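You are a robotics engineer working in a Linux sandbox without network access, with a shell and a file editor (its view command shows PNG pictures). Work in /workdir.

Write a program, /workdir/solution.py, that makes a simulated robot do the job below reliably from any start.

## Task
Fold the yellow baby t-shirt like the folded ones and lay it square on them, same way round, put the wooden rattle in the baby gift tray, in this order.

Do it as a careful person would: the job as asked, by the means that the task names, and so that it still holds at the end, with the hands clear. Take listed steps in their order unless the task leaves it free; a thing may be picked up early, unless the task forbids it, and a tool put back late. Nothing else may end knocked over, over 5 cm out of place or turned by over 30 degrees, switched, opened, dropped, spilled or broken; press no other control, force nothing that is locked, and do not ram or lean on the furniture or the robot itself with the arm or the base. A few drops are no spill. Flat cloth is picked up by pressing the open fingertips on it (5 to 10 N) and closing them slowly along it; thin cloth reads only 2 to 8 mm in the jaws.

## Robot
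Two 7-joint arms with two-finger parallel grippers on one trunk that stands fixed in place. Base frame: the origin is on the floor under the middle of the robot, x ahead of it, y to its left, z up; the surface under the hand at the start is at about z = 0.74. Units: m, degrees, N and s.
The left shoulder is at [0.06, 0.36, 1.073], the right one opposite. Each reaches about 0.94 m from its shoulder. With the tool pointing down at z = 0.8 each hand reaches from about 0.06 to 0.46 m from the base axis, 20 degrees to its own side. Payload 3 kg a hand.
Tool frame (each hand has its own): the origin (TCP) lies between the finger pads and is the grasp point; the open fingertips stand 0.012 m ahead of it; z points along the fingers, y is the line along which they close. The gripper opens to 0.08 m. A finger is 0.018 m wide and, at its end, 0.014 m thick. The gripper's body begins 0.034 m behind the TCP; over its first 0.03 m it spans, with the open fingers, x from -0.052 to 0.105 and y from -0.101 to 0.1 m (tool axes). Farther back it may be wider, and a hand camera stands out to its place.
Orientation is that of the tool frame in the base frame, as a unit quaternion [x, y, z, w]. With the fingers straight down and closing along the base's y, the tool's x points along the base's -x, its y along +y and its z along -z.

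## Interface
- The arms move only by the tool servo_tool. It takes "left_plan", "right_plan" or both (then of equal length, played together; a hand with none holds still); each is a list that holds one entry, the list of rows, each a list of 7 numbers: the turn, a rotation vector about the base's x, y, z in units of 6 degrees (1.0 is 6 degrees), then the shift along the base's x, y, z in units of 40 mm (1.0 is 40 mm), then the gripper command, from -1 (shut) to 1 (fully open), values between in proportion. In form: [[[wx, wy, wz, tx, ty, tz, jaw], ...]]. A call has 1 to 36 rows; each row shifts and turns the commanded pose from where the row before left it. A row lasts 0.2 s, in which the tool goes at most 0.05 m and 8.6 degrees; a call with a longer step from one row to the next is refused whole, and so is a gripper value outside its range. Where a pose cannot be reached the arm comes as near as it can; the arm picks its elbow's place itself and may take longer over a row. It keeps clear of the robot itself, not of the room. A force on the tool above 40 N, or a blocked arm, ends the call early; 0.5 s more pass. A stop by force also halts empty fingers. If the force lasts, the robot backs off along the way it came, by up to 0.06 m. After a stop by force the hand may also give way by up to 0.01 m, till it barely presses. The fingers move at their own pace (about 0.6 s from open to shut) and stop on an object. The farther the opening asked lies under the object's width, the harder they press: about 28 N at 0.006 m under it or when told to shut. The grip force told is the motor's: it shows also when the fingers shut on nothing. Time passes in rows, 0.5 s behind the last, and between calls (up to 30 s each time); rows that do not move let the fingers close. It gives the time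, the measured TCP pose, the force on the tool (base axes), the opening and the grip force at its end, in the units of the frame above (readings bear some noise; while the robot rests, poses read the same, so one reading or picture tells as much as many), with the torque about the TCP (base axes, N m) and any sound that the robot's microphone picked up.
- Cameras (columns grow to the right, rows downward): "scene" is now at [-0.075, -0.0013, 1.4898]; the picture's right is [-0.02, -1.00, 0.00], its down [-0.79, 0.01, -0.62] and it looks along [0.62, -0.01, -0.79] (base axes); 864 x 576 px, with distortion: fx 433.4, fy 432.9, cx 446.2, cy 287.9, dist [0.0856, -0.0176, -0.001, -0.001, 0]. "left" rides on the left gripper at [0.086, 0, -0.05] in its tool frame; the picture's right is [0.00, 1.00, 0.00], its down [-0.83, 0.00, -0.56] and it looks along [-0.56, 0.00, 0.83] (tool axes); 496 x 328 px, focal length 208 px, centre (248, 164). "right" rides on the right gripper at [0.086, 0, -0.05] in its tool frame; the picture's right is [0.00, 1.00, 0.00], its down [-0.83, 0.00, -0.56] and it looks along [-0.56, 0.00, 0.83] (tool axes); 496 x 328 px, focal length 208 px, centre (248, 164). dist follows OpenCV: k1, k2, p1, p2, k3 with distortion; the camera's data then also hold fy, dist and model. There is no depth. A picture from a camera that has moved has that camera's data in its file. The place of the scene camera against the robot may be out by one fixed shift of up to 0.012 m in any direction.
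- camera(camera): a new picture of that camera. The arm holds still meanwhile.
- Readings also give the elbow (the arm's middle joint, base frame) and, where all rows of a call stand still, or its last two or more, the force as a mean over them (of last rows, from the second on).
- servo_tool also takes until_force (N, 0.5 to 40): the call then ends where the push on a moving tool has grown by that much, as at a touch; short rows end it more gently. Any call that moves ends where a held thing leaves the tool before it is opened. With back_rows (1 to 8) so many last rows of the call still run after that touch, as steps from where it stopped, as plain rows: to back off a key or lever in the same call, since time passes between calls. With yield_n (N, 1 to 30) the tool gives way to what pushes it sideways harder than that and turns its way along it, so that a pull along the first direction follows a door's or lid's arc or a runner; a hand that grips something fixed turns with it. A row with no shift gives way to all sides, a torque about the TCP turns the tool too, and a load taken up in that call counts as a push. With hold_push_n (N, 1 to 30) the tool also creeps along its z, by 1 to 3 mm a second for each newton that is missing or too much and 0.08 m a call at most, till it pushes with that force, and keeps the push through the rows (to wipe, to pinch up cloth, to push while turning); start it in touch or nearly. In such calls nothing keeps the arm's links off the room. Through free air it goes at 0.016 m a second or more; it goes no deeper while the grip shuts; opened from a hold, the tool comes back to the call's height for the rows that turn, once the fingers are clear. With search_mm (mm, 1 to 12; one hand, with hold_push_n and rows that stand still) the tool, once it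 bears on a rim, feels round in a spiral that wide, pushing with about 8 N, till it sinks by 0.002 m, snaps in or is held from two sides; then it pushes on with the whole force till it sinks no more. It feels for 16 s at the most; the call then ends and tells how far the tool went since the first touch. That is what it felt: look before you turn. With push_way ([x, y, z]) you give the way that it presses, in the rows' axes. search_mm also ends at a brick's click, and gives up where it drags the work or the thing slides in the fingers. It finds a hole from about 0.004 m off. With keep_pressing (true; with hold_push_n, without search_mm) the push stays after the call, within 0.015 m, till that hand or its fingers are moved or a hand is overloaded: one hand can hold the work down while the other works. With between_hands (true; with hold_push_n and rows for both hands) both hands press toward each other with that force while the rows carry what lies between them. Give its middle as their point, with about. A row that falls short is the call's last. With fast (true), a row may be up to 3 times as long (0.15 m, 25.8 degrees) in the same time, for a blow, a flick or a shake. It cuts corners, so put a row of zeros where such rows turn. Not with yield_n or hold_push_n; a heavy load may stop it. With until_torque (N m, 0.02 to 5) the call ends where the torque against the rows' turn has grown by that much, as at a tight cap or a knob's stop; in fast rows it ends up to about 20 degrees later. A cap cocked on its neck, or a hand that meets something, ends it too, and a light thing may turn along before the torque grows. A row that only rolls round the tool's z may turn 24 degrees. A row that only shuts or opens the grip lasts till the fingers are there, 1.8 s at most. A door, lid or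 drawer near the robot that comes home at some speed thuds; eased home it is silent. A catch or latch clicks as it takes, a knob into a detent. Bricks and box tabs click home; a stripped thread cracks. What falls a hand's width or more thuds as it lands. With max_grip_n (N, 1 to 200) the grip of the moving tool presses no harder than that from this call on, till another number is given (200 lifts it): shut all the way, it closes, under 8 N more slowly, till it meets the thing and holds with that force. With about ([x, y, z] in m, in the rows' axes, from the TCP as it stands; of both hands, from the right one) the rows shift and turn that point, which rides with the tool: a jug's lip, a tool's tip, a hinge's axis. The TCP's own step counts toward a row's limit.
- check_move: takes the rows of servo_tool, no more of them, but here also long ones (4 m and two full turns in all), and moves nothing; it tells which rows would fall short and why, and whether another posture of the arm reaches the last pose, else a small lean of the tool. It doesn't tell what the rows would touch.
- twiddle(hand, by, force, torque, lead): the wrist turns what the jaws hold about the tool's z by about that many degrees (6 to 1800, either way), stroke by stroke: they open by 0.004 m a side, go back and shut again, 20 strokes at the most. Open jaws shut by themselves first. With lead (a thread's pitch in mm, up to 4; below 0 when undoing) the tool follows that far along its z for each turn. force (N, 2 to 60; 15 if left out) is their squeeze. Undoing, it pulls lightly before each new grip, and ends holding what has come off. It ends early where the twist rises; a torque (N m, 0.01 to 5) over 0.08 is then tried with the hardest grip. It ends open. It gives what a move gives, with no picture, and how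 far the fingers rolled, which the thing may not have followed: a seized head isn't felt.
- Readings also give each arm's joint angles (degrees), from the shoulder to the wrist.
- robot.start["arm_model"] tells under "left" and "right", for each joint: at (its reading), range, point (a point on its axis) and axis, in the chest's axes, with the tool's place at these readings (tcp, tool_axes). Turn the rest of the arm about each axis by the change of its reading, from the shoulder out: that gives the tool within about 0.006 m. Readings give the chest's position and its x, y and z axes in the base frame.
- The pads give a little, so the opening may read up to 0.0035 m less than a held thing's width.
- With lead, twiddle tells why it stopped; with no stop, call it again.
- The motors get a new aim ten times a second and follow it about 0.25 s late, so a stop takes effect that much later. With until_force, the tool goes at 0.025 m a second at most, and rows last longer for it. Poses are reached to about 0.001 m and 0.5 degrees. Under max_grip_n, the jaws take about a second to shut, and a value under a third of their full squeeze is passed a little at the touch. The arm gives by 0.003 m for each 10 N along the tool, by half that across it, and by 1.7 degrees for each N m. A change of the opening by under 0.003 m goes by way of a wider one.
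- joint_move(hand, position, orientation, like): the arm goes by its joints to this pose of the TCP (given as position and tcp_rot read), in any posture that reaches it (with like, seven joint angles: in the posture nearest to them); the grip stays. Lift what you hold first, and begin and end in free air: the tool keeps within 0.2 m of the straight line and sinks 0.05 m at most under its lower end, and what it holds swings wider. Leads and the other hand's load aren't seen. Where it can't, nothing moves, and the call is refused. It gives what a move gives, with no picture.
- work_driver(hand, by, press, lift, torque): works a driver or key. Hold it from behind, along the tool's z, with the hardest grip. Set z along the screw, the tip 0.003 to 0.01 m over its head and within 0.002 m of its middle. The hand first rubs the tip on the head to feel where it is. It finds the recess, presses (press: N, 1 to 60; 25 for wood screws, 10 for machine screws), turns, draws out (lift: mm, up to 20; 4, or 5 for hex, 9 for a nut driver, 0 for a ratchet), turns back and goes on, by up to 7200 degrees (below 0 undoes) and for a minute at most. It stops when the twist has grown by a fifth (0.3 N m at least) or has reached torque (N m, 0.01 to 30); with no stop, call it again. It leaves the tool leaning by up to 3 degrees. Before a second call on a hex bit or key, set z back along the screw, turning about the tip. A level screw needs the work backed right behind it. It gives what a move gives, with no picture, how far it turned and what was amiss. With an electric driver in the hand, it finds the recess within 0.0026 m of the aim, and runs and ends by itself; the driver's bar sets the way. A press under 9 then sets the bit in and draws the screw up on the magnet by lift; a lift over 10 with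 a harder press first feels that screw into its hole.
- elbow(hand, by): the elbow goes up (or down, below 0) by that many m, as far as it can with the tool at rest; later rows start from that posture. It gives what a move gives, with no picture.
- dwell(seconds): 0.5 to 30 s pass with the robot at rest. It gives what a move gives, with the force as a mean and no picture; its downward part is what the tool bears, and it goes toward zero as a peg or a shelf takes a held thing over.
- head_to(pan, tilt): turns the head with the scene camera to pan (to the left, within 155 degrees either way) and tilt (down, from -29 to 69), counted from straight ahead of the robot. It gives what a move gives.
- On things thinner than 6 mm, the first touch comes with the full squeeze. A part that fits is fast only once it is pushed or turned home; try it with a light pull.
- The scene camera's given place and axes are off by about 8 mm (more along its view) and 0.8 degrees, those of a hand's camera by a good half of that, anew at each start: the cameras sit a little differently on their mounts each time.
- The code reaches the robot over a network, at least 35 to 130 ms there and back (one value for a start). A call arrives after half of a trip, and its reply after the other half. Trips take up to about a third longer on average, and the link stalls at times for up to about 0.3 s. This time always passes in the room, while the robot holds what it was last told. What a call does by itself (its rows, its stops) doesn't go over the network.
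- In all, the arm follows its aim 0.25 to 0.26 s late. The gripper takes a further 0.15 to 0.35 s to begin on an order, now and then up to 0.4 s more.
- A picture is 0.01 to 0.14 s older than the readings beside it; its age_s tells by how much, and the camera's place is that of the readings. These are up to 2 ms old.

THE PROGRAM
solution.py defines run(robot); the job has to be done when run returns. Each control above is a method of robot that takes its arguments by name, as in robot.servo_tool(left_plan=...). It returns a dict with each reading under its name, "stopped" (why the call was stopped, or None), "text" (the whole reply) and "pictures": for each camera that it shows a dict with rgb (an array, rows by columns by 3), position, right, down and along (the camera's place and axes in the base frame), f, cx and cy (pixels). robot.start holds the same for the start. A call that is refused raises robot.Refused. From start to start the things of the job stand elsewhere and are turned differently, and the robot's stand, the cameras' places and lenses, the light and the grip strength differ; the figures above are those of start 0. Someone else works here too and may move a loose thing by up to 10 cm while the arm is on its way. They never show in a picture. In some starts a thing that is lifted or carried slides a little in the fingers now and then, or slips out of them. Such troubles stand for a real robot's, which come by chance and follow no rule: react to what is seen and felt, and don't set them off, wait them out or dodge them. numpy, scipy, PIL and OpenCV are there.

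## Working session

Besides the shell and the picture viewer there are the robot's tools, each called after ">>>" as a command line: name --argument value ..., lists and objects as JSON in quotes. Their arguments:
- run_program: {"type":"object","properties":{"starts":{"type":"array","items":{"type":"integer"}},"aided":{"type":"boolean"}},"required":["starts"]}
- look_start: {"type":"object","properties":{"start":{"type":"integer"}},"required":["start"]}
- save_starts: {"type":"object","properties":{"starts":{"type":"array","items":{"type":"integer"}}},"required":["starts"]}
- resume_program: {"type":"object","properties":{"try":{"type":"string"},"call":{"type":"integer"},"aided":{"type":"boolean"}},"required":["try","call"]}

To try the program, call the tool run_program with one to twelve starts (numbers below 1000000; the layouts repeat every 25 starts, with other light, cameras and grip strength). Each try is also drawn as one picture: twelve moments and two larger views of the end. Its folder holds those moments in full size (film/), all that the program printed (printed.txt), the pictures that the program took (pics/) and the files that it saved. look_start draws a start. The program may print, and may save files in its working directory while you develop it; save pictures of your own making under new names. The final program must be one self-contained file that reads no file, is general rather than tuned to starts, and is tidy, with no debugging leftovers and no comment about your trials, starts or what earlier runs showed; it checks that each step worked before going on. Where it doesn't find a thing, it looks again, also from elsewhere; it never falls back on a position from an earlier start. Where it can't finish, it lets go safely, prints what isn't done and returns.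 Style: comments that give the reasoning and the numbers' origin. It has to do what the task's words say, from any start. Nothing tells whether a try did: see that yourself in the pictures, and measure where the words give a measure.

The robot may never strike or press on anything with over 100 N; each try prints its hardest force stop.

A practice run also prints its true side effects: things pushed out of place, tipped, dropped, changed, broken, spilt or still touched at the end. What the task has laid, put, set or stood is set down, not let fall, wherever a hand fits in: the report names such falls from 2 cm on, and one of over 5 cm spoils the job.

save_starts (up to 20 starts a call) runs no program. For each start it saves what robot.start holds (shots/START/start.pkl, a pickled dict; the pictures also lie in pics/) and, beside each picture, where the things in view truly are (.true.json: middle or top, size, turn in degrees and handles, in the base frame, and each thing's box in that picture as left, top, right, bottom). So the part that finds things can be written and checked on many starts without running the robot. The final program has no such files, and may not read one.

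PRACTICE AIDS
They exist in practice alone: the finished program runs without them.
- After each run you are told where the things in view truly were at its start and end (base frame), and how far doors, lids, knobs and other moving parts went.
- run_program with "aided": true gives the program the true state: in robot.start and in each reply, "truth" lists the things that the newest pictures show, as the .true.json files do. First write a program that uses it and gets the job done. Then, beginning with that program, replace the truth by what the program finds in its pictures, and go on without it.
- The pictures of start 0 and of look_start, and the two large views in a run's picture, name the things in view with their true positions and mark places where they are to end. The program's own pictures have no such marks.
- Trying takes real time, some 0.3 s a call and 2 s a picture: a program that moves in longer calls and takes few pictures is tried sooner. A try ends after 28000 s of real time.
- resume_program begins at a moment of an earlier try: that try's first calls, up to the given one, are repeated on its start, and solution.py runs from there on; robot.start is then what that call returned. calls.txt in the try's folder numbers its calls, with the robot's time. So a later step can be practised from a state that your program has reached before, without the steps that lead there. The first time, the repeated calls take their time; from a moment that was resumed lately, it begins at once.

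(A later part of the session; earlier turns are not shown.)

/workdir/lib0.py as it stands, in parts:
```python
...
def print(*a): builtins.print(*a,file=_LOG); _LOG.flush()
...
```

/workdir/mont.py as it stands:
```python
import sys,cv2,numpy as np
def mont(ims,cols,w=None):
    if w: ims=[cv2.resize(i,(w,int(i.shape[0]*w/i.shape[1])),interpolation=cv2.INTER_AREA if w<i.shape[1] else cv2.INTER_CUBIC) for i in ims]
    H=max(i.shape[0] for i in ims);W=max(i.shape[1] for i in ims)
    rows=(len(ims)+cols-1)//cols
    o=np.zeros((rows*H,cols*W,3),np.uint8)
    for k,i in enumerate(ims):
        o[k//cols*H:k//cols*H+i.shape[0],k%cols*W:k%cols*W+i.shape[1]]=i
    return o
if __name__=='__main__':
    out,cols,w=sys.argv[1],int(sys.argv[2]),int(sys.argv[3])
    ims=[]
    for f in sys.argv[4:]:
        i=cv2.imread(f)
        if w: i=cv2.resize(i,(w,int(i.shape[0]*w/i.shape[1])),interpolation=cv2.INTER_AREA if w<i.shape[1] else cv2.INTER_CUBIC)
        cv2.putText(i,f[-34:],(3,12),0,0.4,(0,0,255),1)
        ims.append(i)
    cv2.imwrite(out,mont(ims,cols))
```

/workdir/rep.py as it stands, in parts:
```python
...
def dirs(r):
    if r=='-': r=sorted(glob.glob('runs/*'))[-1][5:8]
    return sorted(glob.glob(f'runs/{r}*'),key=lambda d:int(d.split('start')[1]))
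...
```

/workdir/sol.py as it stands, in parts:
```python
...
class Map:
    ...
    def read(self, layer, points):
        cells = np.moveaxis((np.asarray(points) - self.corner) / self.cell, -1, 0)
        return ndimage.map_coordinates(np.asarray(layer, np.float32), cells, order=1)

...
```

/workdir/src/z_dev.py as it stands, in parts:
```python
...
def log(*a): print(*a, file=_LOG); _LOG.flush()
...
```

>>> run_program --starts '[0,1,2,3,4,5,7,8,10,11]' --aided true

```text
start 0: the program ran to its end; ended at 261 s after 125 calls; force stops 0; side effects: none; picture: runs/036_start0/film.png
truly, at the start (base frame, m): yellow baby t-shirt middle [0.489, -0.143, 0.761], its own corners (two of the hem, then the upper outer ends) [[0.415, -0.211, 0.742], [0.467, -0.204, 0.761], [0.567, -0.237, 0.743], [0.467, -0.045, 0.741]], the middle of its top edge [0.569, -0.186, 0.748], 26% lying open; wooden rattle middle [0.734, 0.141, 0.76], turned -70.0 degrees; tray top [0.482, 0.197, 0.745], turned -91.0 degrees; folded baby t-shirt middle [0.537, 0.195, 0.775], turned -90.0 degrees; long lavender rose middle [0.696, 0.368, 0.754], turned 180.0 degrees; folded baby t-shirt middle [0.537, 0.194, 0.755], turned -91.0 degrees; short lavender rose middle [0.574, 0.412, 0.754], turned 0.0 degrees; long lavender rose middle [0.696, 0.457, 0.754], turned 180.0 degrees; baby gift tray middle [0.482, 0.197, 0.751], turned -91.0 degrees; handle peg middle [0.565, -0.531, 0.771], turned -90.0 degrees; short lavender rose middle [0.574, 0.502, 0.754], turned 0.0 degrees; peg block middle [0.565, -0.555, 0.757], turned -90.0 degrees; handle peg middle [0.565, -0.579, 0.771], turned -90.0 degrees; short divider middle [0.675, -0.555, 0.768], turned 0.0 degrees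; long divider middle [0.75, -0.519, 0.768], turned 0.0 degrees; short lavender rose middle [0.575, 0.562, 0.754], turned 0.0 degrees
truly, at the end (base frame, m): yellow baby t-shirt middle [0.534, 0.201, 0.798], its own corners (two of the hem, then the upper outer ends) [[0.613, 0.243, 0.791], [0.593, 0.106, 0.793], [0.562, 0.249, 0.814], [0.57, 0.164, 0.79]], the middle of its top edge [0.625, 0.209, 0.787], 29% lying open; wooden rattle middle [0.357, 0.199, 0.765], turned -90.0 degrees; tray top [0.482, 0.197, 0.745], turned -91.0 degrees; handle peg middle [0.565, -0.531, 0.771], turned -90.0 degrees; handle peg middle [0.565, -0.579, 0.771], turned -90.0 degrees; long lavender rose middle [0.696, 0.457, 0.754], turned 180.0 degrees; peg block middle [0.565, -0.555, 0.757], turned -90.0 degrees; long lavender rose middle [0.696, 0.368, 0.754], turned 180.0 degrees; eight-sided vase middle [0.55, 0.74, 0.84], turned -68.0 degrees; short divider middle [0.675, -0.555, 0.768], turned 0.0 degrees; short lavender rose middle [0.574, 0.502, 0.754], turned 0.0 degrees; short lavender rose middle [0.575, 0.562, 0.754], turned 0.0 degrees; short lavender rose middle [0.574, 0.412, 0.754], turned 0.0 degrees; stem grid middle [0.392, 0.74, 0.774], turned -68.0 degrees; short lavender rose middle [0.575, 0.622, 0.754], turned 0.0 degrees; long divider middle [0.75, -0.519, 0.768], turned 0.0 degrees

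start 1: the program ran to its end; ended at 293 s after 131 calls; force stops 0; side effects: none; picture: runs/036_start1/film.png
truly, at the start (base frame, m): yellow baby t-shirt middle [0.587, -0.08, 0.761], its own corners (two of the hem, then the upper outer ends) [[0.524, -0.158, 0.742], [0.575, -0.144, 0.761], [0.679, -0.161, 0.743], [0.551, 0.013, 0.741]], the middle of its top edge [0.673, -0.111, 0.748], 27% lying open; wooden rattle middle [0.831, 0.087, 0.76], turned 116.0 degrees; tray top [0.583, 0.189, 0.745], turned -97.0 degrees; folded baby t-shirt middle [0.637, 0.181, 0.775], turned -96.0 degrees; long lavender rose middle [0.796, 0.368, 0.754], turned 180.0 degrees; baby gift tray middle [0.583, 0.189, 0.751], turned -97.0 degrees; folded baby t-shirt middle [0.637, 0.176, 0.755], turned -97.0 degrees; long lavender rose middle [0.796, 0.457, 0.754], turned 180.0 degrees; short lavender rose middle [0.674, 0.412, 0.754], turned 0.0 degrees; short lavender rose middle [0.674, 0.502, 0.754], turned 0.0 degrees; short lavender rose middle [0.675, 0.562, 0.754], turned 0.0 degrees
truly, at the end (base frame, m): yellow baby t-shirt middle [0.596, 0.203, 0.807], its own corners (two of the hem, then the upper outer ends) [[0.594, 0.232, 0.786], [0.616, 0.114, 0.798], [0.628, 0.183, 0.807], [0.64, 0.143, 0.789]], the middle of its top edge [0.696, 0.273, 0.769], 20% lying open; wooden rattle middle [0.458, 0.223, 0.765], turned 83.0 degrees; handle peg middle [0.665, -0.531, 0.771], turned -90.0 degrees; handle peg middle [0.665, -0.579, 0.771], turned -90.0 degrees; long lavender rose middle [0.796, 0.457, 0.754], turned 180.0 degrees; peg block middle [0.665, -0.555, 0.757], turned -90.0 degrees; stem grid middle [0.492, 0.74, 0.774], turned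 -68.0 degrees; long lavender rose middle [0.796, 0.368, 0.754], turned 180.0 degrees; eight-sided vase middle [0.65, 0.74, 0.84], turned -68.0 degrees; short lavender rose middle [0.674, 0.502, 0.754], turned 0.0 degrees; short divider middle [0.775, -0.555, 0.768], turned 0.0 degrees; short lavender rose middle [0.675, 0.562, 0.754], turned 0.0 degrees; short lavender rose middle [0.674, 0.412, 0.754], turned 0.0 degrees; short lavender rose middle [0.675, 0.622, 0.754], turned 0.0 degrees; baby gift tray middle [0.583, 0.189, 0.751], turned -97.0 degrees

start 2: the program ran to its end; ended at 189 s after 89 calls; force stops 0; side effects: none; picture: runs/036_start2/film.png
truly, at the start (base frame, m): yellow baby t-shirt middle [0.453, 0.011, 0.761], its own corners (two of the hem, then the upper outer ends) [[0.389, -0.066, 0.742], [0.44, -0.053, 0.761], [0.544, -0.071, 0.743], [0.418, 0.105, 0.741]], the middle of its top edge [0.539, -0.02, 0.748], 26% lying open; wooden rattle middle [0.784, 0.337, 0.76], turned -87.0 degrees; tray top [0.482, 0.29, 0.745], turned -82.0 degrees; long lavender rose middle [0.646, 0.518, 0.754], turned 180.0 degrees; folded baby t-shirt middle [0.536, 0.296, 0.775], turned -81.0 degrees; long lavender rose middle [0.646, 0.607, 0.754], turned 180.0 degrees; folded baby t-shirt middle [0.538, 0.302, 0.755], turned -82.0 degrees; baby gift tray middle [0.482, 0.29, 0.751], turned -82.0 degrees; short lavender rose middle [0.524, 0.562, 0.754], turned 0.0 degrees; short lavender rose middle [0.524, 0.652, 0.754], turned 0.0 degrees; short lavender rose middle [0.524, 0.712, 0.754], turned 0.0 degrees
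truly, at the end (base frame, m): yellow baby t-shirt middle [0.499, -0.066, 0.755], its own corners (two of the hem, then the upper outer ends) [[0.511, -0.021, 0.793], [0.476, -0.098, 0.789], [0.459, -0.018, 0.758], [0.45, -0.114, 0.761]], the middle of its top edge [0.386, -0.066, 0.742], 27% lying open; wooden rattle middle [0.784, 0.337, 0.76], turned -87.0 degrees; tray top [0.482, 0.29, 0.745], turned -82.0 degrees; handle peg middle [0.515, -0.429, 0.771], turned -90.0 degrees; long lavender rose middle [0.646, 0.518, 0.754], turned 180.0 degrees; handle peg middle [0.515, -0.381, 0.771], turned -90.0 degrees; long lavender rose middle [0.646, 0.607, 0.754], turned 180.0 degrees; peg block middle [0.515, -0.405, 0.757], turned -90.0 degrees; short lavender rose middle [0.524, 0.562, 0.754], turned 0.0 degrees; short divider middle [0.625, -0.405, 0.768], turned 0.0 degrees; folded baby t-shirt middle [0.536, 0.296, 0.775], turned -81.0 degrees; folded baby t-shirt middle [0.538, 0.302, 0.755], turned -82.0 degrees; short lavender rose middle [0.524, 0.652, 0.754], turned 0.0 degrees; baby gift tray middle [0.482, 0.29, 0.751], turned -82.0 degrees; short divider middle [0.7, -0.441, 0.768], turned 0.0 degrees; short lavender rose middle [0.524, 0.712, 0.754], turned 0.0 degrees
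Not done: stopped in row 11 (left hand): the arm was blocked (arm near the other arm); the commanded pose is now the measured one

start 3: the program ran to its end; ended at 275 s after 128 calls; force stops 0; side effects: none; picture: runs/036_start3/film.png
truly, at the start (base frame, m): yellow baby t-shirt middle [0.539, -0.177, 0.761], its own corners (two of the hem, then the upper outer ends) [[0.479, -0.258, 0.742], [0.529, -0.241, 0.761], [0.634, -0.254, 0.743], [0.499, -0.085, 0.741]], the middle of its top edge [0.626, -0.204, 0.748], 27% lying open; wooden rattle middle [0.826, 0.136, 0.76], turned 147.0 degrees; tray top [0.482, 0.084, 0.745], turned -96.0 degrees; long lavender rose middle [0.696, 0.268, 0.754], turned 180.0 degrees; folded baby t-shirt middle [0.536, 0.078, 0.775], turned -95.0 degrees; short lavender rose middle [0.574, 0.312, 0.754], turned 0.0 degrees; folded baby t-shirt middle [0.536, 0.074, 0.755], turned -96.0 degrees; long lavender rose middle [0.696, 0.357, 0.754], turned 180.0 degrees; baby gift tray middle [0.482, 0.084, 0.751], turned -96.0 degrees; short lavender rose middle [0.574, 0.402, 0.754], turned 0.0 degrees; short lavender rose middle [0.574, 0.462, 0.754], turned 0.0 degrees; short lavender rose middle [0.574, 0.522, 0.754], turned 0.0 degrees
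truly, at the end (base frame, m): yellow baby t-shirt middle [0.535, 0.093, 0.8], its own corners (two of the hem, then the upper outer ends) [[0.613, 0.143, 0.795], [0.605, 0.06, 0.787], [0.578, 0.151, 0.808], [0.587, 0.061, 0.799]], the middle of its top edge [0.621, 0.058, 0.79], 26% lying open; wooden rattle middle [0.36, 0.116, 0.765], turned 87.0 degrees; tray top [0.484, 0.096, 0.745], turned -93.0 degrees; eight-sided vase middle [0.55, 0.64, 0.84], turned -67.0 degrees; handle peg middle [0.565, -0.631, 0.771], turned -90.0 degrees; stem grid middle [0.392, 0.64, 0.774], turned -67.0 degrees; long lavender rose middle [0.696, 0.357, 0.754], turned 180.0 degrees; handle peg middle [0.565, -0.679, 0.771], turned -90.0 degrees; peg block middle [0.565, -0.655, 0.757], turned -90.0 degrees; short lavender rose middle [0.574, 0.522, 0.754], turned 0.0 degrees; short lavender rose middle [0.574, 0.462, 0.754], turned 0.0 degrees; short lavender rose middle [0.574, 0.402, 0.754], turned 0.0 degrees; long lavender rose middle [0.696, 0.268, 0.754], turned 180.0 degrees; short divider middle [0.675, -0.655, 0.768], turned 0.0 degrees; short lavender rose middle [0.574, 0.312, 0.754], turned 0.0 degrees; long divider middle [0.75, -0.619, 0.768], turned 0.0 degrees

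start 4: the program ran to its end; ended at 271 s after 124 calls; force stops 0; side effects: none; picture: runs/036_start4/film.png
truly, at the start (base frame, m): yellow baby t-shirt middle [0.494, -0.116, 0.761], its own corners (two of the hem, then the upper outer ends) [[0.41, -0.171, 0.742], [0.463, -0.173, 0.761], [0.556, -0.222, 0.743], [0.49, -0.016, 0.741]], the middle of its top edge [0.567, -0.172, 0.748], 27% lying open; wooden rattle middle [0.783, 0.171, 0.76], turned 179.0 degrees; tray top [0.476, 0.18, 0.745], turned -86.0 degrees; folded baby t-shirt middle [0.531, 0.182, 0.775], turned -86.0 degrees; folded baby t-shirt middle [0.533, 0.185, 0.755], turned -87.0 degrees; long lavender rose middle [0.696, 0.368, 0.754], turned 180.0 degrees; baby gift tray middle [0.476, 0.18, 0.751], turned -86.0 degrees; long lavender rose middle [0.696, 0.457, 0.754], turned 180.0 degrees; short lavender rose middle [0.574, 0.412, 0.754], turned 0.0 degrees; short lavender rose middle [0.574, 0.502, 0.754], turned 0.0 degrees; handle peg middle [0.565, -0.531, 0.771], turned -90.0 degrees; short lavender rose middle [0.575, 0.562, 0.754], turned 0.0 degrees; long divider middle [0.75, -0.519, 0.768], turned 0.0 degrees; short divider middle [0.675, -0.555, 0.768], turned 0.0 degrees; peg block middle [0.565, -0.555, 0.757], turned -90.0 degrees; handle peg middle [0.565, -0.579, 0.771], turned -90.0 degrees
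truly, at the end (base frame, m): yellow baby t-shirt middle [0.528, 0.19, 0.8], its own corners (two of the hem, then the upper outer ends) [[0.582, 0.276, 0.771], [0.598, 0.136, 0.795], [0.57, 0.228, 0.81], [0.585, 0.155, 0.798]], the middle of its top edge [0.614, 0.199, 0.787], 27% lying open; wooden rattle middle [0.35, 0.18, 0.765], turned 95.0 degrees; tray top [0.476, 0.18, 0.745], turned -86.0 degrees; handle peg middle [0.565, -0.531, 0.771], turned -90.0 degrees; handle peg middle [0.565, -0.579, 0.771], turned -90.0 degrees; long lavender rose middle [0.696, 0.457, 0.754], turned 180.0 degrees; peg block middle [0.565, -0.555, 0.757], turned -90.0 degrees; long lavender rose middle [0.696, 0.368, 0.754], turned 180.0 degrees; eight-sided vase middle [0.55, 0.74, 0.84], turned -68.0 degrees; short divider middle [0.675, -0.555, 0.768], turned 0.0 degrees; short lavender rose middle [0.574, 0.502, 0.754], turned 0.0 degrees; short lavender rose middle [0.575, 0.562, 0.754], turned 0.0 degrees; short lavender rose middle [0.574, 0.412, 0.754], turned 0.0 degrees; stem grid middle [0.392, 0.74, 0.774], turned -68.0 degrees; short lavender rose middle [0.575, 0.622, 0.754], turned 0.0 degrees; long divider middle [0.75, -0.519, 0.768], turned 0.0 degrees

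start 5: the program ran to its end; ended at 277 s after 123 calls; force stops 0; side effects: none; picture: runs/036_start5/film.png
truly, at the start (base frame, m): yellow baby t-shirt middle [0.516, -0.098, 0.762], its own corners (two of the hem, then the upper outer ends) [[0.433, -0.16, 0.742], [0.488, -0.157, 0.76], [0.585, -0.201, 0.743], [0.505, 0.001, 0.755]], the middle of its top edge [0.591, -0.153, 0.749], 26% lying open; wooden rattle middle [0.8, 0.051, 0.76], turned 61.0 degrees; tray top [0.47, 0.103, 0.745], turned -70.0 degrees; folded baby t-shirt middle [0.522, 0.121, 0.775], turned -69.0 degrees; short lavender rose middle [0.524, 0.362, 0.754], turned 0.0 degrees; folded baby t-shirt middle [0.522, 0.127, 0.755], turned -70.0 degrees; long lavender rose middle [0.646, 0.318, 0.754], turned 180.0 degrees; handle peg middle [0.515, -0.581, 0.771], turned -90.0 degrees; baby gift tray middle [0.47, 0.103, 0.751], turned -70.0 degrees; long lavender rose middle [0.646, 0.407, 0.754], turned 180.0 degrees; short lavender rose middle [0.524, 0.452, 0.754], turned 0.0 degrees; short divider middle [0.625, -0.605, 0.768], turned 0.0 degrees; peg block middle [0.515, -0.605, 0.757], turned -90.0 degrees; handle peg middle [0.515, -0.629, 0.771], turned -90.0 degrees; long divider middle [0.7, -0.569, 0.768], turned 0.0 degrees; short lavender rose middle [0.525, 0.512, 0.754], turned 0.0 degrees
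truly, at the end (base frame, m): yellow baby t-shirt middle [0.519, 0.127, 0.803], its own corners (two of the hem, then the upper outer ends) [[0.573, 0.197, 0.792], [0.58, 0.044, 0.776], [0.561, 0.16, 0.815], [0.581, 0.139, 0.797]], the middle of its top edge [0.609, 0.15, 0.793], 26% lying open; wooden rattle middle [0.349, 0.071, 0.765], turned 112.0 degrees; tray top [0.47, 0.103, 0.745], turned -70.0 degrees; handle peg middle [0.515, -0.581, 0.771], turned -90.0 degrees; handle peg middle [0.515, -0.629, 0.771], turned -90.0 degrees; eight-sided vase middle [0.5, 0.69, 0.84], turned -68.0 degrees; long lavender rose middle [0.646, 0.407, 0.754], turned 180.0 degrees; peg block middle [0.515, -0.605, 0.757], turned -90.0 degrees; short lavender rose middle [0.525, 0.512, 0.754], turned 0.0 degrees; short lavender rose middle [0.524, 0.452, 0.754], turned 0.0 degrees; short lavender rose middle [0.525, 0.572, 0.754], turned 0.0 degrees; short divider middle [0.625, -0.605, 0.768], turned 0.0 degrees; long lavender rose middle [0.646, 0.318, 0.754], turned 180.0 degrees; stem grid middle [0.342, 0.69, 0.774], turned -68.0 degrees; short lavender rose middle [0.524, 0.362, 0.754], turned 0.0 degrees; long divider middle [0.7, -0.569, 0.768], turned 0.0 degrees

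start 7: the program ran to its end; ended at 197 s after 97 calls; force stops 0; side effects: none; picture: runs/036_start7/film.png
truly, at the start (base frame, m): yellow baby t-shirt middle [0.407, -0.243, 0.761], its own corners (two of the hem, then the upper outer ends) [[0.346, -0.323, 0.742], [0.397, -0.307, 0.761], [0.501, -0.322, 0.743], [0.369, -0.151, 0.741]], the middle of its top edge [0.494, -0.271, 0.748], 27% lying open; wooden rattle middle [0.759, 0.045, 0.76], turned 145.0 degrees; tray top [0.451, 0.044, 0.745], turned -87.0 degrees; short lavender rose middle [0.524, 0.262, 0.754], turned 0.0 degrees; folded baby t-shirt middle [0.506, 0.045, 0.775], turned -87.0 degrees; long lavender rose middle [0.646, 0.218, 0.754], turned 180.0 degrees; folded baby t-shirt middle [0.508, 0.047, 0.755], turned -88.0 degrees; short lavender rose middle [0.524, 0.352, 0.754], turned 0.0 degrees; long lavender rose middle [0.646, 0.307, 0.754], turned 180.0 degrees; baby gift tray middle [0.451, 0.044, 0.751], turned -87.0 degrees; short lavender rose middle [0.524, 0.412, 0.754], turned 0.0 degrees; short lavender rose middle [0.524, 0.472, 0.754], turned 0.0 degrees
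truly, at the end (base frame, m): yellow baby t-shirt middle [0.479, -0.277, 0.754], its own corners (two of the hem, then the upper outer ends) [[0.639, -0.203, 0.747], [0.617, -0.258, 0.763], [0.376, -0.295, 0.752], [0.415, -0.371, 0.753]], the middle of its top edge [0.345, -0.355, 0.742], 32% lying open; wooden rattle middle [0.759, 0.045, 0.76], turned 145.0 degrees; tray top [0.455, 0.053, 0.745], turned -85.0 degrees; eight-sided vase middle [0.5, 0.59, 0.84], turned -67.0 degrees; stem grid middle [0.342, 0.59, 0.774], turned -67.0 degrees; handle peg middle [0.515, -0.681, 0.771], turned -90.0 degrees; short lavender rose middle [0.524, 0.472, 0.754], turned 0.0 degrees; short lavender rose middle [0.524, 0.412, 0.754], turned 0.0 degrees; long lavender rose middle [0.646, 0.307, 0.754], turned 180.0 degrees; handle peg middle [0.515, -0.729, 0.771], turned -90.0 degrees; peg block middle [0.515, -0.705, 0.757], turned -90.0 degrees; short lavender rose middle [0.524, 0.352, 0.754], turned 0.0 degrees; short divider middle [0.625, -0.705, 0.768], turned 0.0 degrees; bow collar middle [0.68, 0.59, 0.755], turned 90.0 degrees; long lavender rose middle [0.646, 0.218, 0.754], turned 180.0 degrees; short lavender rose middle [0.524, 0.262, 0.754], turned 0.0 degrees
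Not done: the fingers have not caught the cloth

start 8: the program ran to its end; ended at 266 s after 124 calls; force stops 0; side effects: none; picture: runs/036_start8/film.png
truly, at the start (base frame, m): yellow baby t-shirt middle [0.508, -0.05, 0.761], its own corners (two of the hem, then the upper outer ends) [[0.429, -0.112, 0.742], [0.482, -0.11, 0.761], [0.579, -0.151, 0.743], [0.496, 0.049, 0.741]], the middle of its top edge [0.585, -0.101, 0.748], 27% lying open; wooden rattle middle [0.76, 0.211, 0.76], turned -73.0 degrees; tray top [0.44, 0.212, 0.745], turned -104.0 degrees; long lavender rose middle [0.646, 0.418, 0.754], turned 180.0 degrees; short lavender rose middle [0.524, 0.462, 0.754], turned 0.0 degrees; folded baby t-shirt middle [0.492, 0.198, 0.775], turned -103.0 degrees; long lavender rose middle [0.646, 0.507, 0.754], turned 180.0 degrees; short lavender rose middle [0.524, 0.552, 0.754], turned 0.0 degrees; folded baby t-shirt middle [0.492, 0.19, 0.755], turned -104.0 degrees; long divider middle [0.7, -0.469, 0.768], turned 0.0 degrees; handle peg middle [0.515, -0.481, 0.771], turned -90.0 degrees; baby gift tray middle [0.44, 0.212, 0.751], turned -104.0 degrees; short lavender rose middle [0.524, 0.612, 0.754], turned 0.0 degrees; short divider middle [0.625, -0.505, 0.768], turned 0.0 degrees; peg block middle [0.515, -0.505, 0.757], turned -90.0 degrees; divider stand middle [0.7, -0.505, 0.749], turned 0.0 degrees
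truly, at the end (base frame, m): yellow baby t-shirt middle [0.489, 0.198, 0.8], its own corners (two of the hem, then the upper outer ends) [[0.57, 0.216, 0.79], [0.53, 0.142, 0.789], [0.542, 0.223, 0.801], [0.512, 0.143, 0.802]], the middle of its top edge [0.577, 0.164, 0.785], 27% lying open; wooden rattle middle [0.318, 0.24, 0.765], turned -103.0 degrees; handle peg middle [0.515, -0.481, 0.771], turned -90.0 degrees; handle peg middle [0.515, -0.529, 0.771], turned -90.0 degrees; long lavender rose middle [0.646, 0.507, 0.754], turned 180.0 degrees; peg block middle [0.515, -0.505, 0.757], turned -90.0 degrees; long lavender rose middle [0.646, 0.418, 0.754], turned 180.0 degrees; short divider middle [0.625, -0.505, 0.768], turned 0.0 degrees; short lavender rose middle [0.524, 0.462, 0.754], turned 0.0 degrees; short lavender rose middle [0.524, 0.552, 0.754], turned 0.0 degrees; short lavender rose middle [0.524, 0.612, 0.754], turned 0.0 degrees; eight-sided vase middle [0.5, 0.79, 0.84], turned -67.0 degrees; long divider middle [0.7, -0.469, 0.768], turned 0.0 degrees; short divider middle [0.7, -0.541, 0.768], turned 0.0 degrees; short lavender rose middle [0.524, 0.672, 0.754], turned 0.0 degrees; divider stand middle [0.7, -0.505, 0.749], turned 0.0 degrees

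start 10: the program ran to its end; ended at 161 s after 81 calls; force stops 0; side effects: bg tee is still touched; picture: runs/036_start10/film.png
truly, at the start (base frame, m): yellow baby t-shirt middle [0.424, -0.129, 0.761], its own corners (two of the hem, then the upper outer ends) [[0.362, -0.208, 0.742], [0.413, -0.193, 0.761], [0.517, -0.209, 0.743], [0.387, -0.036, 0.741]], the middle of its top edge [0.511, -0.158, 0.748], 27% lying open; wooden rattle middle [0.777, 0.128, 0.76], turned 122.0 degrees; tray top [0.492, 0.13, 0.745], turned -93.0 degrees; folded baby t-shirt middle [0.546, 0.126, 0.775], turned -92.0 degrees; folded baby t-shirt middle [0.546, 0.124, 0.755], turned -93.0 degrees; short lavender rose middle [0.524, 0.362, 0.754], turned 0.0 degrees; long lavender rose middle [0.646, 0.318, 0.754], turned 180.0 degrees; baby gift tray middle [0.492, 0.13, 0.751], turned -93.0 degrees; long lavender rose middle [0.646, 0.407, 0.754], turned 180.0 degrees; short lavender rose middle [0.524, 0.452, 0.754], turned 0.0 degrees; short lavender rose middle [0.524, 0.512, 0.754], turned 0.0 degrees
truly, at the end (base frame, m): yellow baby t-shirt middle [0.403, -0.247, 0.753], its own corners (two of the hem, then the upper outer ends) [[0.33, -0.195, 0.761], [0.35, -0.347, 0.747], [0.369, -0.199, 0.746], [0.374, -0.275, 0.749]], the middle of its top edge [0.317, -0.269, 0.742], 28% lying open; wooden rattle middle [0.777, 0.128, 0.76], turned 122.0 degrees; tray top [0.492, 0.13, 0.745], turned -93.0 degrees; baby gift tray middle [0.492, 0.13, 0.751], turned -93.0 degrees; folded baby t-shirt middle [0.546, 0.126, 0.775], turned -92.0 degrees; folded baby t-shirt middle [0.546, 0.124, 0.755], turned -93.0 degrees; short divider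 middle [0.625, -0.605, 0.768], turned 0.0 degrees; long divider middle [0.7, -0.569, 0.768], turned 0.0 degrees
Not done: the left hand has not got to its goal

start 11: the program ran to its end; ended at 280 s after 125 calls; force stops 0; side effects: none; picture: runs/036_start11/film.png
truly, at the start (base frame, m): yellow baby t-shirt middle [0.514, -0.185, 0.761], its own corners (two of the hem, then the upper outer ends) [[0.451, -0.263, 0.742], [0.502, -0.249, 0.761], [0.606, -0.266, 0.743], [0.478, -0.092, 0.741]], the middle of its top edge [0.6, -0.215, 0.748], 27% lying open; wooden rattle middle [0.744, 0.128, 0.76], turned -97.0 degrees; tray top [0.474, 0.055, 0.745], turned -92.0 degrees; long lavender rose middle [0.696, 0.268, 0.754], turned 180.0 degrees; short lavender rose middle [0.574, 0.312, 0.754], turned 0.0 degrees; long lavender rose middle [0.696, 0.357, 0.754], turned 180.0 degrees; short lavender rose middle [0.574, 0.402, 0.754], turned 0.0 degrees; folded baby t-shirt middle [0.528, 0.052, 0.775], turned -92.0 degrees; folded baby t-shirt middle [0.528, 0.05, 0.755], turned -93.0 degrees; short lavender rose middle [0.574, 0.462, 0.754], turned 0.0 degrees; baby gift tray middle [0.474, 0.055, 0.751], turned -92.0 degrees; short lavender rose middle [0.574, 0.522, 0.754], turned 0.0 degrees; handle peg middle [0.565, -0.631, 0.771], turned -90.0 degrees; peg block middle [0.565, -0.655, 0.757], turned -90.0 degrees; handle peg middle [0.565, -0.679, 0.771], turned -90.0 degrees; short divider middle [0.675, -0.655, 0.768], turned 0.0 degrees
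truly, at the end (base frame, m): yellow baby t-shirt middle [0.502, 0.09, 0.792], its own corners (two of the hem, then the upper outer ends) [[0.493, 0.104, 0.787], [0.44, -0.026, 0.787], [0.596, 0.079, 0.827], [0.577, 0.011, 0.792]], the middle of its top edge [0.61, 0.156, 0.775], 28% lying open; wooden rattle middle [0.356, 0.059, 0.765], turned -89.0 degrees; eight-sided vase middle [0.55, 0.64, 0.84], turned -67.0 degrees; handle peg middle [0.565, -0.631, 0.771], turned -90.0 degrees; stem grid middle [0.392, 0.64, 0.774], turned -67.0 degrees; long lavender rose middle [0.696, 0.357, 0.754], turned 180.0 degrees; handle peg middle [0.565, -0.679, 0.771], turned -90.0 degrees; peg block middle [0.565, -0.655, 0.757], turned -90.0 degrees; short lavender rose middle [0.574, 0.522, 0.754], turned 0.0 degrees; short lavender rose middle [0.574, 0.462, 0.754], turned 0.0 degrees; short lavender rose middle [0.574, 0.402, 0.754], turned 0.0 degrees; long lavender rose middle [0.696, 0.268, 0.754], turned 180.0 degrees; short divider middle [0.675, -0.655, 0.768], turned 0.0 degrees; short lavender rose middle [0.574, 0.312, 0.754], turned 0.0 degrees; long divider middle [0.75, -0.619, 0.768], turned 0.0 degrees; bow collar middle [0.73, 0.64, 0.755], turned 90.0 degrees
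```

```bash
cd /workdir; cat > sm.py <<'E'
# compact summary of a run's logs
from rep import dirs
import sys,re,os
os.system('date')
for d in dirs(sys.argv[1] if len(sys.argv)>1 else '-'):
    L=open(d+'/log.txt').read().split('\n')
    print('==',d[5:],*[l for l in L if l.startswith(('VARIANT','END'))],open(d+'/printed.txt').read().strip()[:200])
    print('  pinch',*['%s:%s'%(l.split()[1],'/'.join('%.0f'%(float(w)*1e4) for w in re.findall(r"'[lr]', [\d.]+, ([-\d.e]+)",l))) for l in L if 'pinched' in l])
    s=[l.split()[2]+':'+l.split()[3] for l in L if 'sleeve short' in l]
    if s: print('  short',*sorted(set(s)))
    for l in L:
        if l.startswith(('TROUBLE','NOTE')) or 'Error' in l or 'TXT' in l: print('  ',l[:200])
    T=[l for l in L if l.startswith('  true')]
    for l in T[-int(sys.argv[2]) if len(sys.argv)>2 else -3:]: print(l)
E
python3 sm.py - 4; python3 rep.py - 180
```

```text
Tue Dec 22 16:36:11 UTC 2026
== 036_start0 VARIANT 0.063 True END 125 real 669 
  pinch 31:57/45 43:45/35 56:65 64:49 74:37/38 92:71/72
  true 68 (335,53,11) (285,-118,7) (61,46,15) (68,-53,19) (5,-8,2) top 0.029 0.52
  true 86 (3,62,10) (-5,-100,3) (54,50,5) (52,-50,15) (-7,-6,2) top 0.038 0.26
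  true 102 (78,54,49) (57,-107,39) (26,54,72) (35,-33,51) (88,14,46) top 0.078 0.3
  true 110 (76,51,51) (61,-87,53) (25,55,74) (36,-30,50) (89,17,47) top 0.08 0.29
== 036_start1 VARIANT 0.057 True END 131 real 774 
  pinch 31:42/43 44:41/31 63:52 71:61 80:38/27 98:49/18
  short 53:-1 58:-1
  true 75 (324,58,10) (261,-68,10) (79,17,11) (64,-51,8) (-11,28,2) top 0.034 0.38
  true 92 (-16,58,34) (-5,-55,2) (38,20,10) (25,-46,4) (-41,26,-20) top 0.052 0.19
  true 108 (-48,51,46) (-4,-61,55) (-4,14,65) (13,-28,48) (47,130,29) top 0.116 0.21
  true 116 (-48,45,46) (-10,-71,57) (-7,2,66) (11,-36,48) (47,99,29) top 0.117 0.2
== 036_start2 VARIANT 0.063 True END 89 real 534 Not done: stopped in row 11 (left hand): the arm was blocked (arm near the other arm); the commanded pose is now the measured one
  pinch 31:42/45 43:43/36 64:43 72:37 81:54/36
  short 52:1
     TXT 81 the right forearm leant on something, up to 14 N
     TXT 82 the left forearm leant on something, up to 14 N
     TXT 83 the left forearm leant on something, up to 7 N
   TROUBLE 83 fold_up stopped in row 11 (left hand): the arm was blocked (arm near the other arm); the commanded pose is now the measured one
  true 52 (351,116,9) (338,-126,10) (73,-193,11) (66,159,14) (8,6,6) top 0.024 0.94
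  true 60 (351,116,8) (338,-126,10) (73,-193,11) (96,202,10) (8,6,7) top 0.019 0.97
  true 68 (351,115,9) (334,-33,7) (83,100,13) (94,204,7) (8,10,4) top 0.029 0.67
  true 76 (343,57,10) (334,-33,7) (80,64,18) (69,-31,23) (8,16,2) top 0.028 0.45
== 036_start3 VARIANT 0.057 True END 128 real 676 
  pinch 31:41/43 43:49/33 61:68 69:24 78:39/51 96:73/86
  short 52:1
  true 73 (332,53,8) (327,-17,5) (70,63,20) (52,-25,19) (5,3,2) top 0.029 0.45
  true 90 (-3,51,26) (-12,-8,20) (49,67,13) (40,-26,9) (-15,0,2) top 0.042 0.24
  true 105 (72,57,56) (69,-27,47) (36,63,67) (51,-27,59) (85,-27,49) top 0.083 0.26
  true 113 (72,57,55) (69,-26,47) (36,63,68) (51,-27,59) (85,-27,50) top 0.083 0.26
== 036_start4 VARIANT 0.063 False END 124 real 716 
  pinch 31:41/43 43:45/30 56:38 64:46 73:46/46 91:73/74
  short 52:1 60:1
  true 68 (294,130,13) (332,-35,9) (66,55,18) (71,-24,17) (9,23,2) top 0.037 0.51
  true 85 (13,137,2) (-5,-26,15) (50,64,9) (48,-23,11) (-5,16,2) top 0.045 0.27
  true 101 (57,94,30) (66,-50,55) (43,45,70) (55,-30,58) (84,13,47) top 0.083 0.27
  true 109 (57,91,31) (66,-50,55) (43,43,70) (54,-30,58) (85,12,47) top 0.083 0.27
== 036_start5 VARIANT 0.057 False END 123 real 757 
  pinch 31:39/38 43:31/35 57:50 65:22 74:52/38 91:50/60
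  short 52:-1
  true 69 (327,41,7) (259,-116,4) (59,31,8) (58,-13,21) (2,-13,2) top 0.039 0.45
  true 86 (-9,58,18) (-8,-93,8) (38,29,8) (33,-13,9) (-21,-10,2) top 0.048 0.24
  true 100 (73,56,53) (31,-106,33) (51,26,76) (63,-2,57) (92,1,53) top 0.09 0.27
  true 108 (74,56,52) (30,-91,36) (51,25,75) (63,-2,57) (93,-1,53) top 0.09 0.26
== 036_start7 VARIANT 0.057 True END 97 real 538 Not done: the fingers have not caught the cloth
  pinch 32:36/42 44:27/33 68:49 76:22 94:0/2
  short 53:1 58:-1
   TROUBLE 94 fold_up/pinch the fingers have not caught the cloth
  true 58 (336,132,11) (328,-106,12) (91,-179,2) (79,198,9) (17,-9,4) top 0.027 0.95
  true 63 (330,134,11) (335,-106,12) (114,-190,1) (64,180,9) (24,-31,2) top 0.02 0.95
  true 72 (329,132,11) (284,6,21) (55,75,28) (66,195,8) (-3,-5,2) top 0.038 0.55
  true 80 (322,50,7) (285,3,22) (45,42,12) (59,-42,13) (-4,-5,2) top 0.04 0.32
== 036_start8 VARIANT 0.063 True END 124 real 735 
  pinch 31:40/46 43:52/20 56:44 64:38 73:63/41 91:61/59
  true 68 (338,48,5) (324,-49,7) (60,38,16) (64,-42,18) (0,9,2) top 0.034 0.47
  true 85 (-1,55,24) (4,-31,24) (38,40,11) (46,-45,13) (-18,2,2) top 0.044 0.25
  true 100 (71,38,50) (51,-44,49) (42,38,61) (33,-47,62) (91,-11,45) top 0.081 0.27
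  true 108 (71,38,50) (51,-44,49) (42,38,61) (33,-47,62) (91,-11,45) top 0.081 0.27
== 036_start10 VARIANT 0.063 False END 81 real 433 Not done: the left hand has not got to its goal
  pinch 31:42/42 44:44/38 57:40 65:18 74:40/29
     TXT 78 right hand out of reach, approached as far as the arm can: row 3 (row 3: the arm would meet the robot's body; short by 0.011 m and 0.0 degrees)
     TXT 79 right hand out of reach, approached as far as the arm can: row 1 (row 1: the arm would meet the robot's body; short by 0.032 m and 1.0 degrees)
   TROUBLE 79 fold_up the left hand has not got to its goal
     TXT 81 right hand out of reach, approached as far as the arm can: row 1 (row 1: the arm would meet the robot's body; short by 0.031 m and 0.0 degrees)
   TROUBLE 81  the left hand has not got to its goal
  true 38 (75,118,2) (86,-138,8) (293,-203,1) (314,189,1) (233,-2,2) top 0.028 0.7
  true 53 (346,130,8) (345,-124,12) (86,-207,12) (81,196,3) (16,-8,6) top 0.023 0.99
  true 61 (346,128,9) (296,-118,11) (72,55,15) (80,193,2) (13,-12,2) top 0.028 0.75
  true 69 (340,53,7) (296,-118,11) (73,51,17) (67,-22,18) (13,-11,2) top 0.04 0.52
== 036_start11 VARIANT 0.057 False END 125 real 800 
  pinch 31:35/42 43:47/35 57:62 66:41 75:23/26 93:73/27
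  short 52:-1 52:1 61:1
  true 70 (249,91,2) (226,-88,7) (105,-59,7) (68,-83,1) (-15,-31,2) top 0.049 0.36
  true 87 (-11,25,18) (47,-142,2) (56,-59,1) (-17,-90,1) (-67,-8,2) top 0.07 0.23
  true 102 (-42,57,46) (-67,-82,49) (65,71,87) (53,-25,52) (71,142,52) top 0.1 0.29
  true 110 (-43,45,47) (-87,-87,48) (59,20,86) (42,-48,52) (74,97,36) top 0.091 0.28
```

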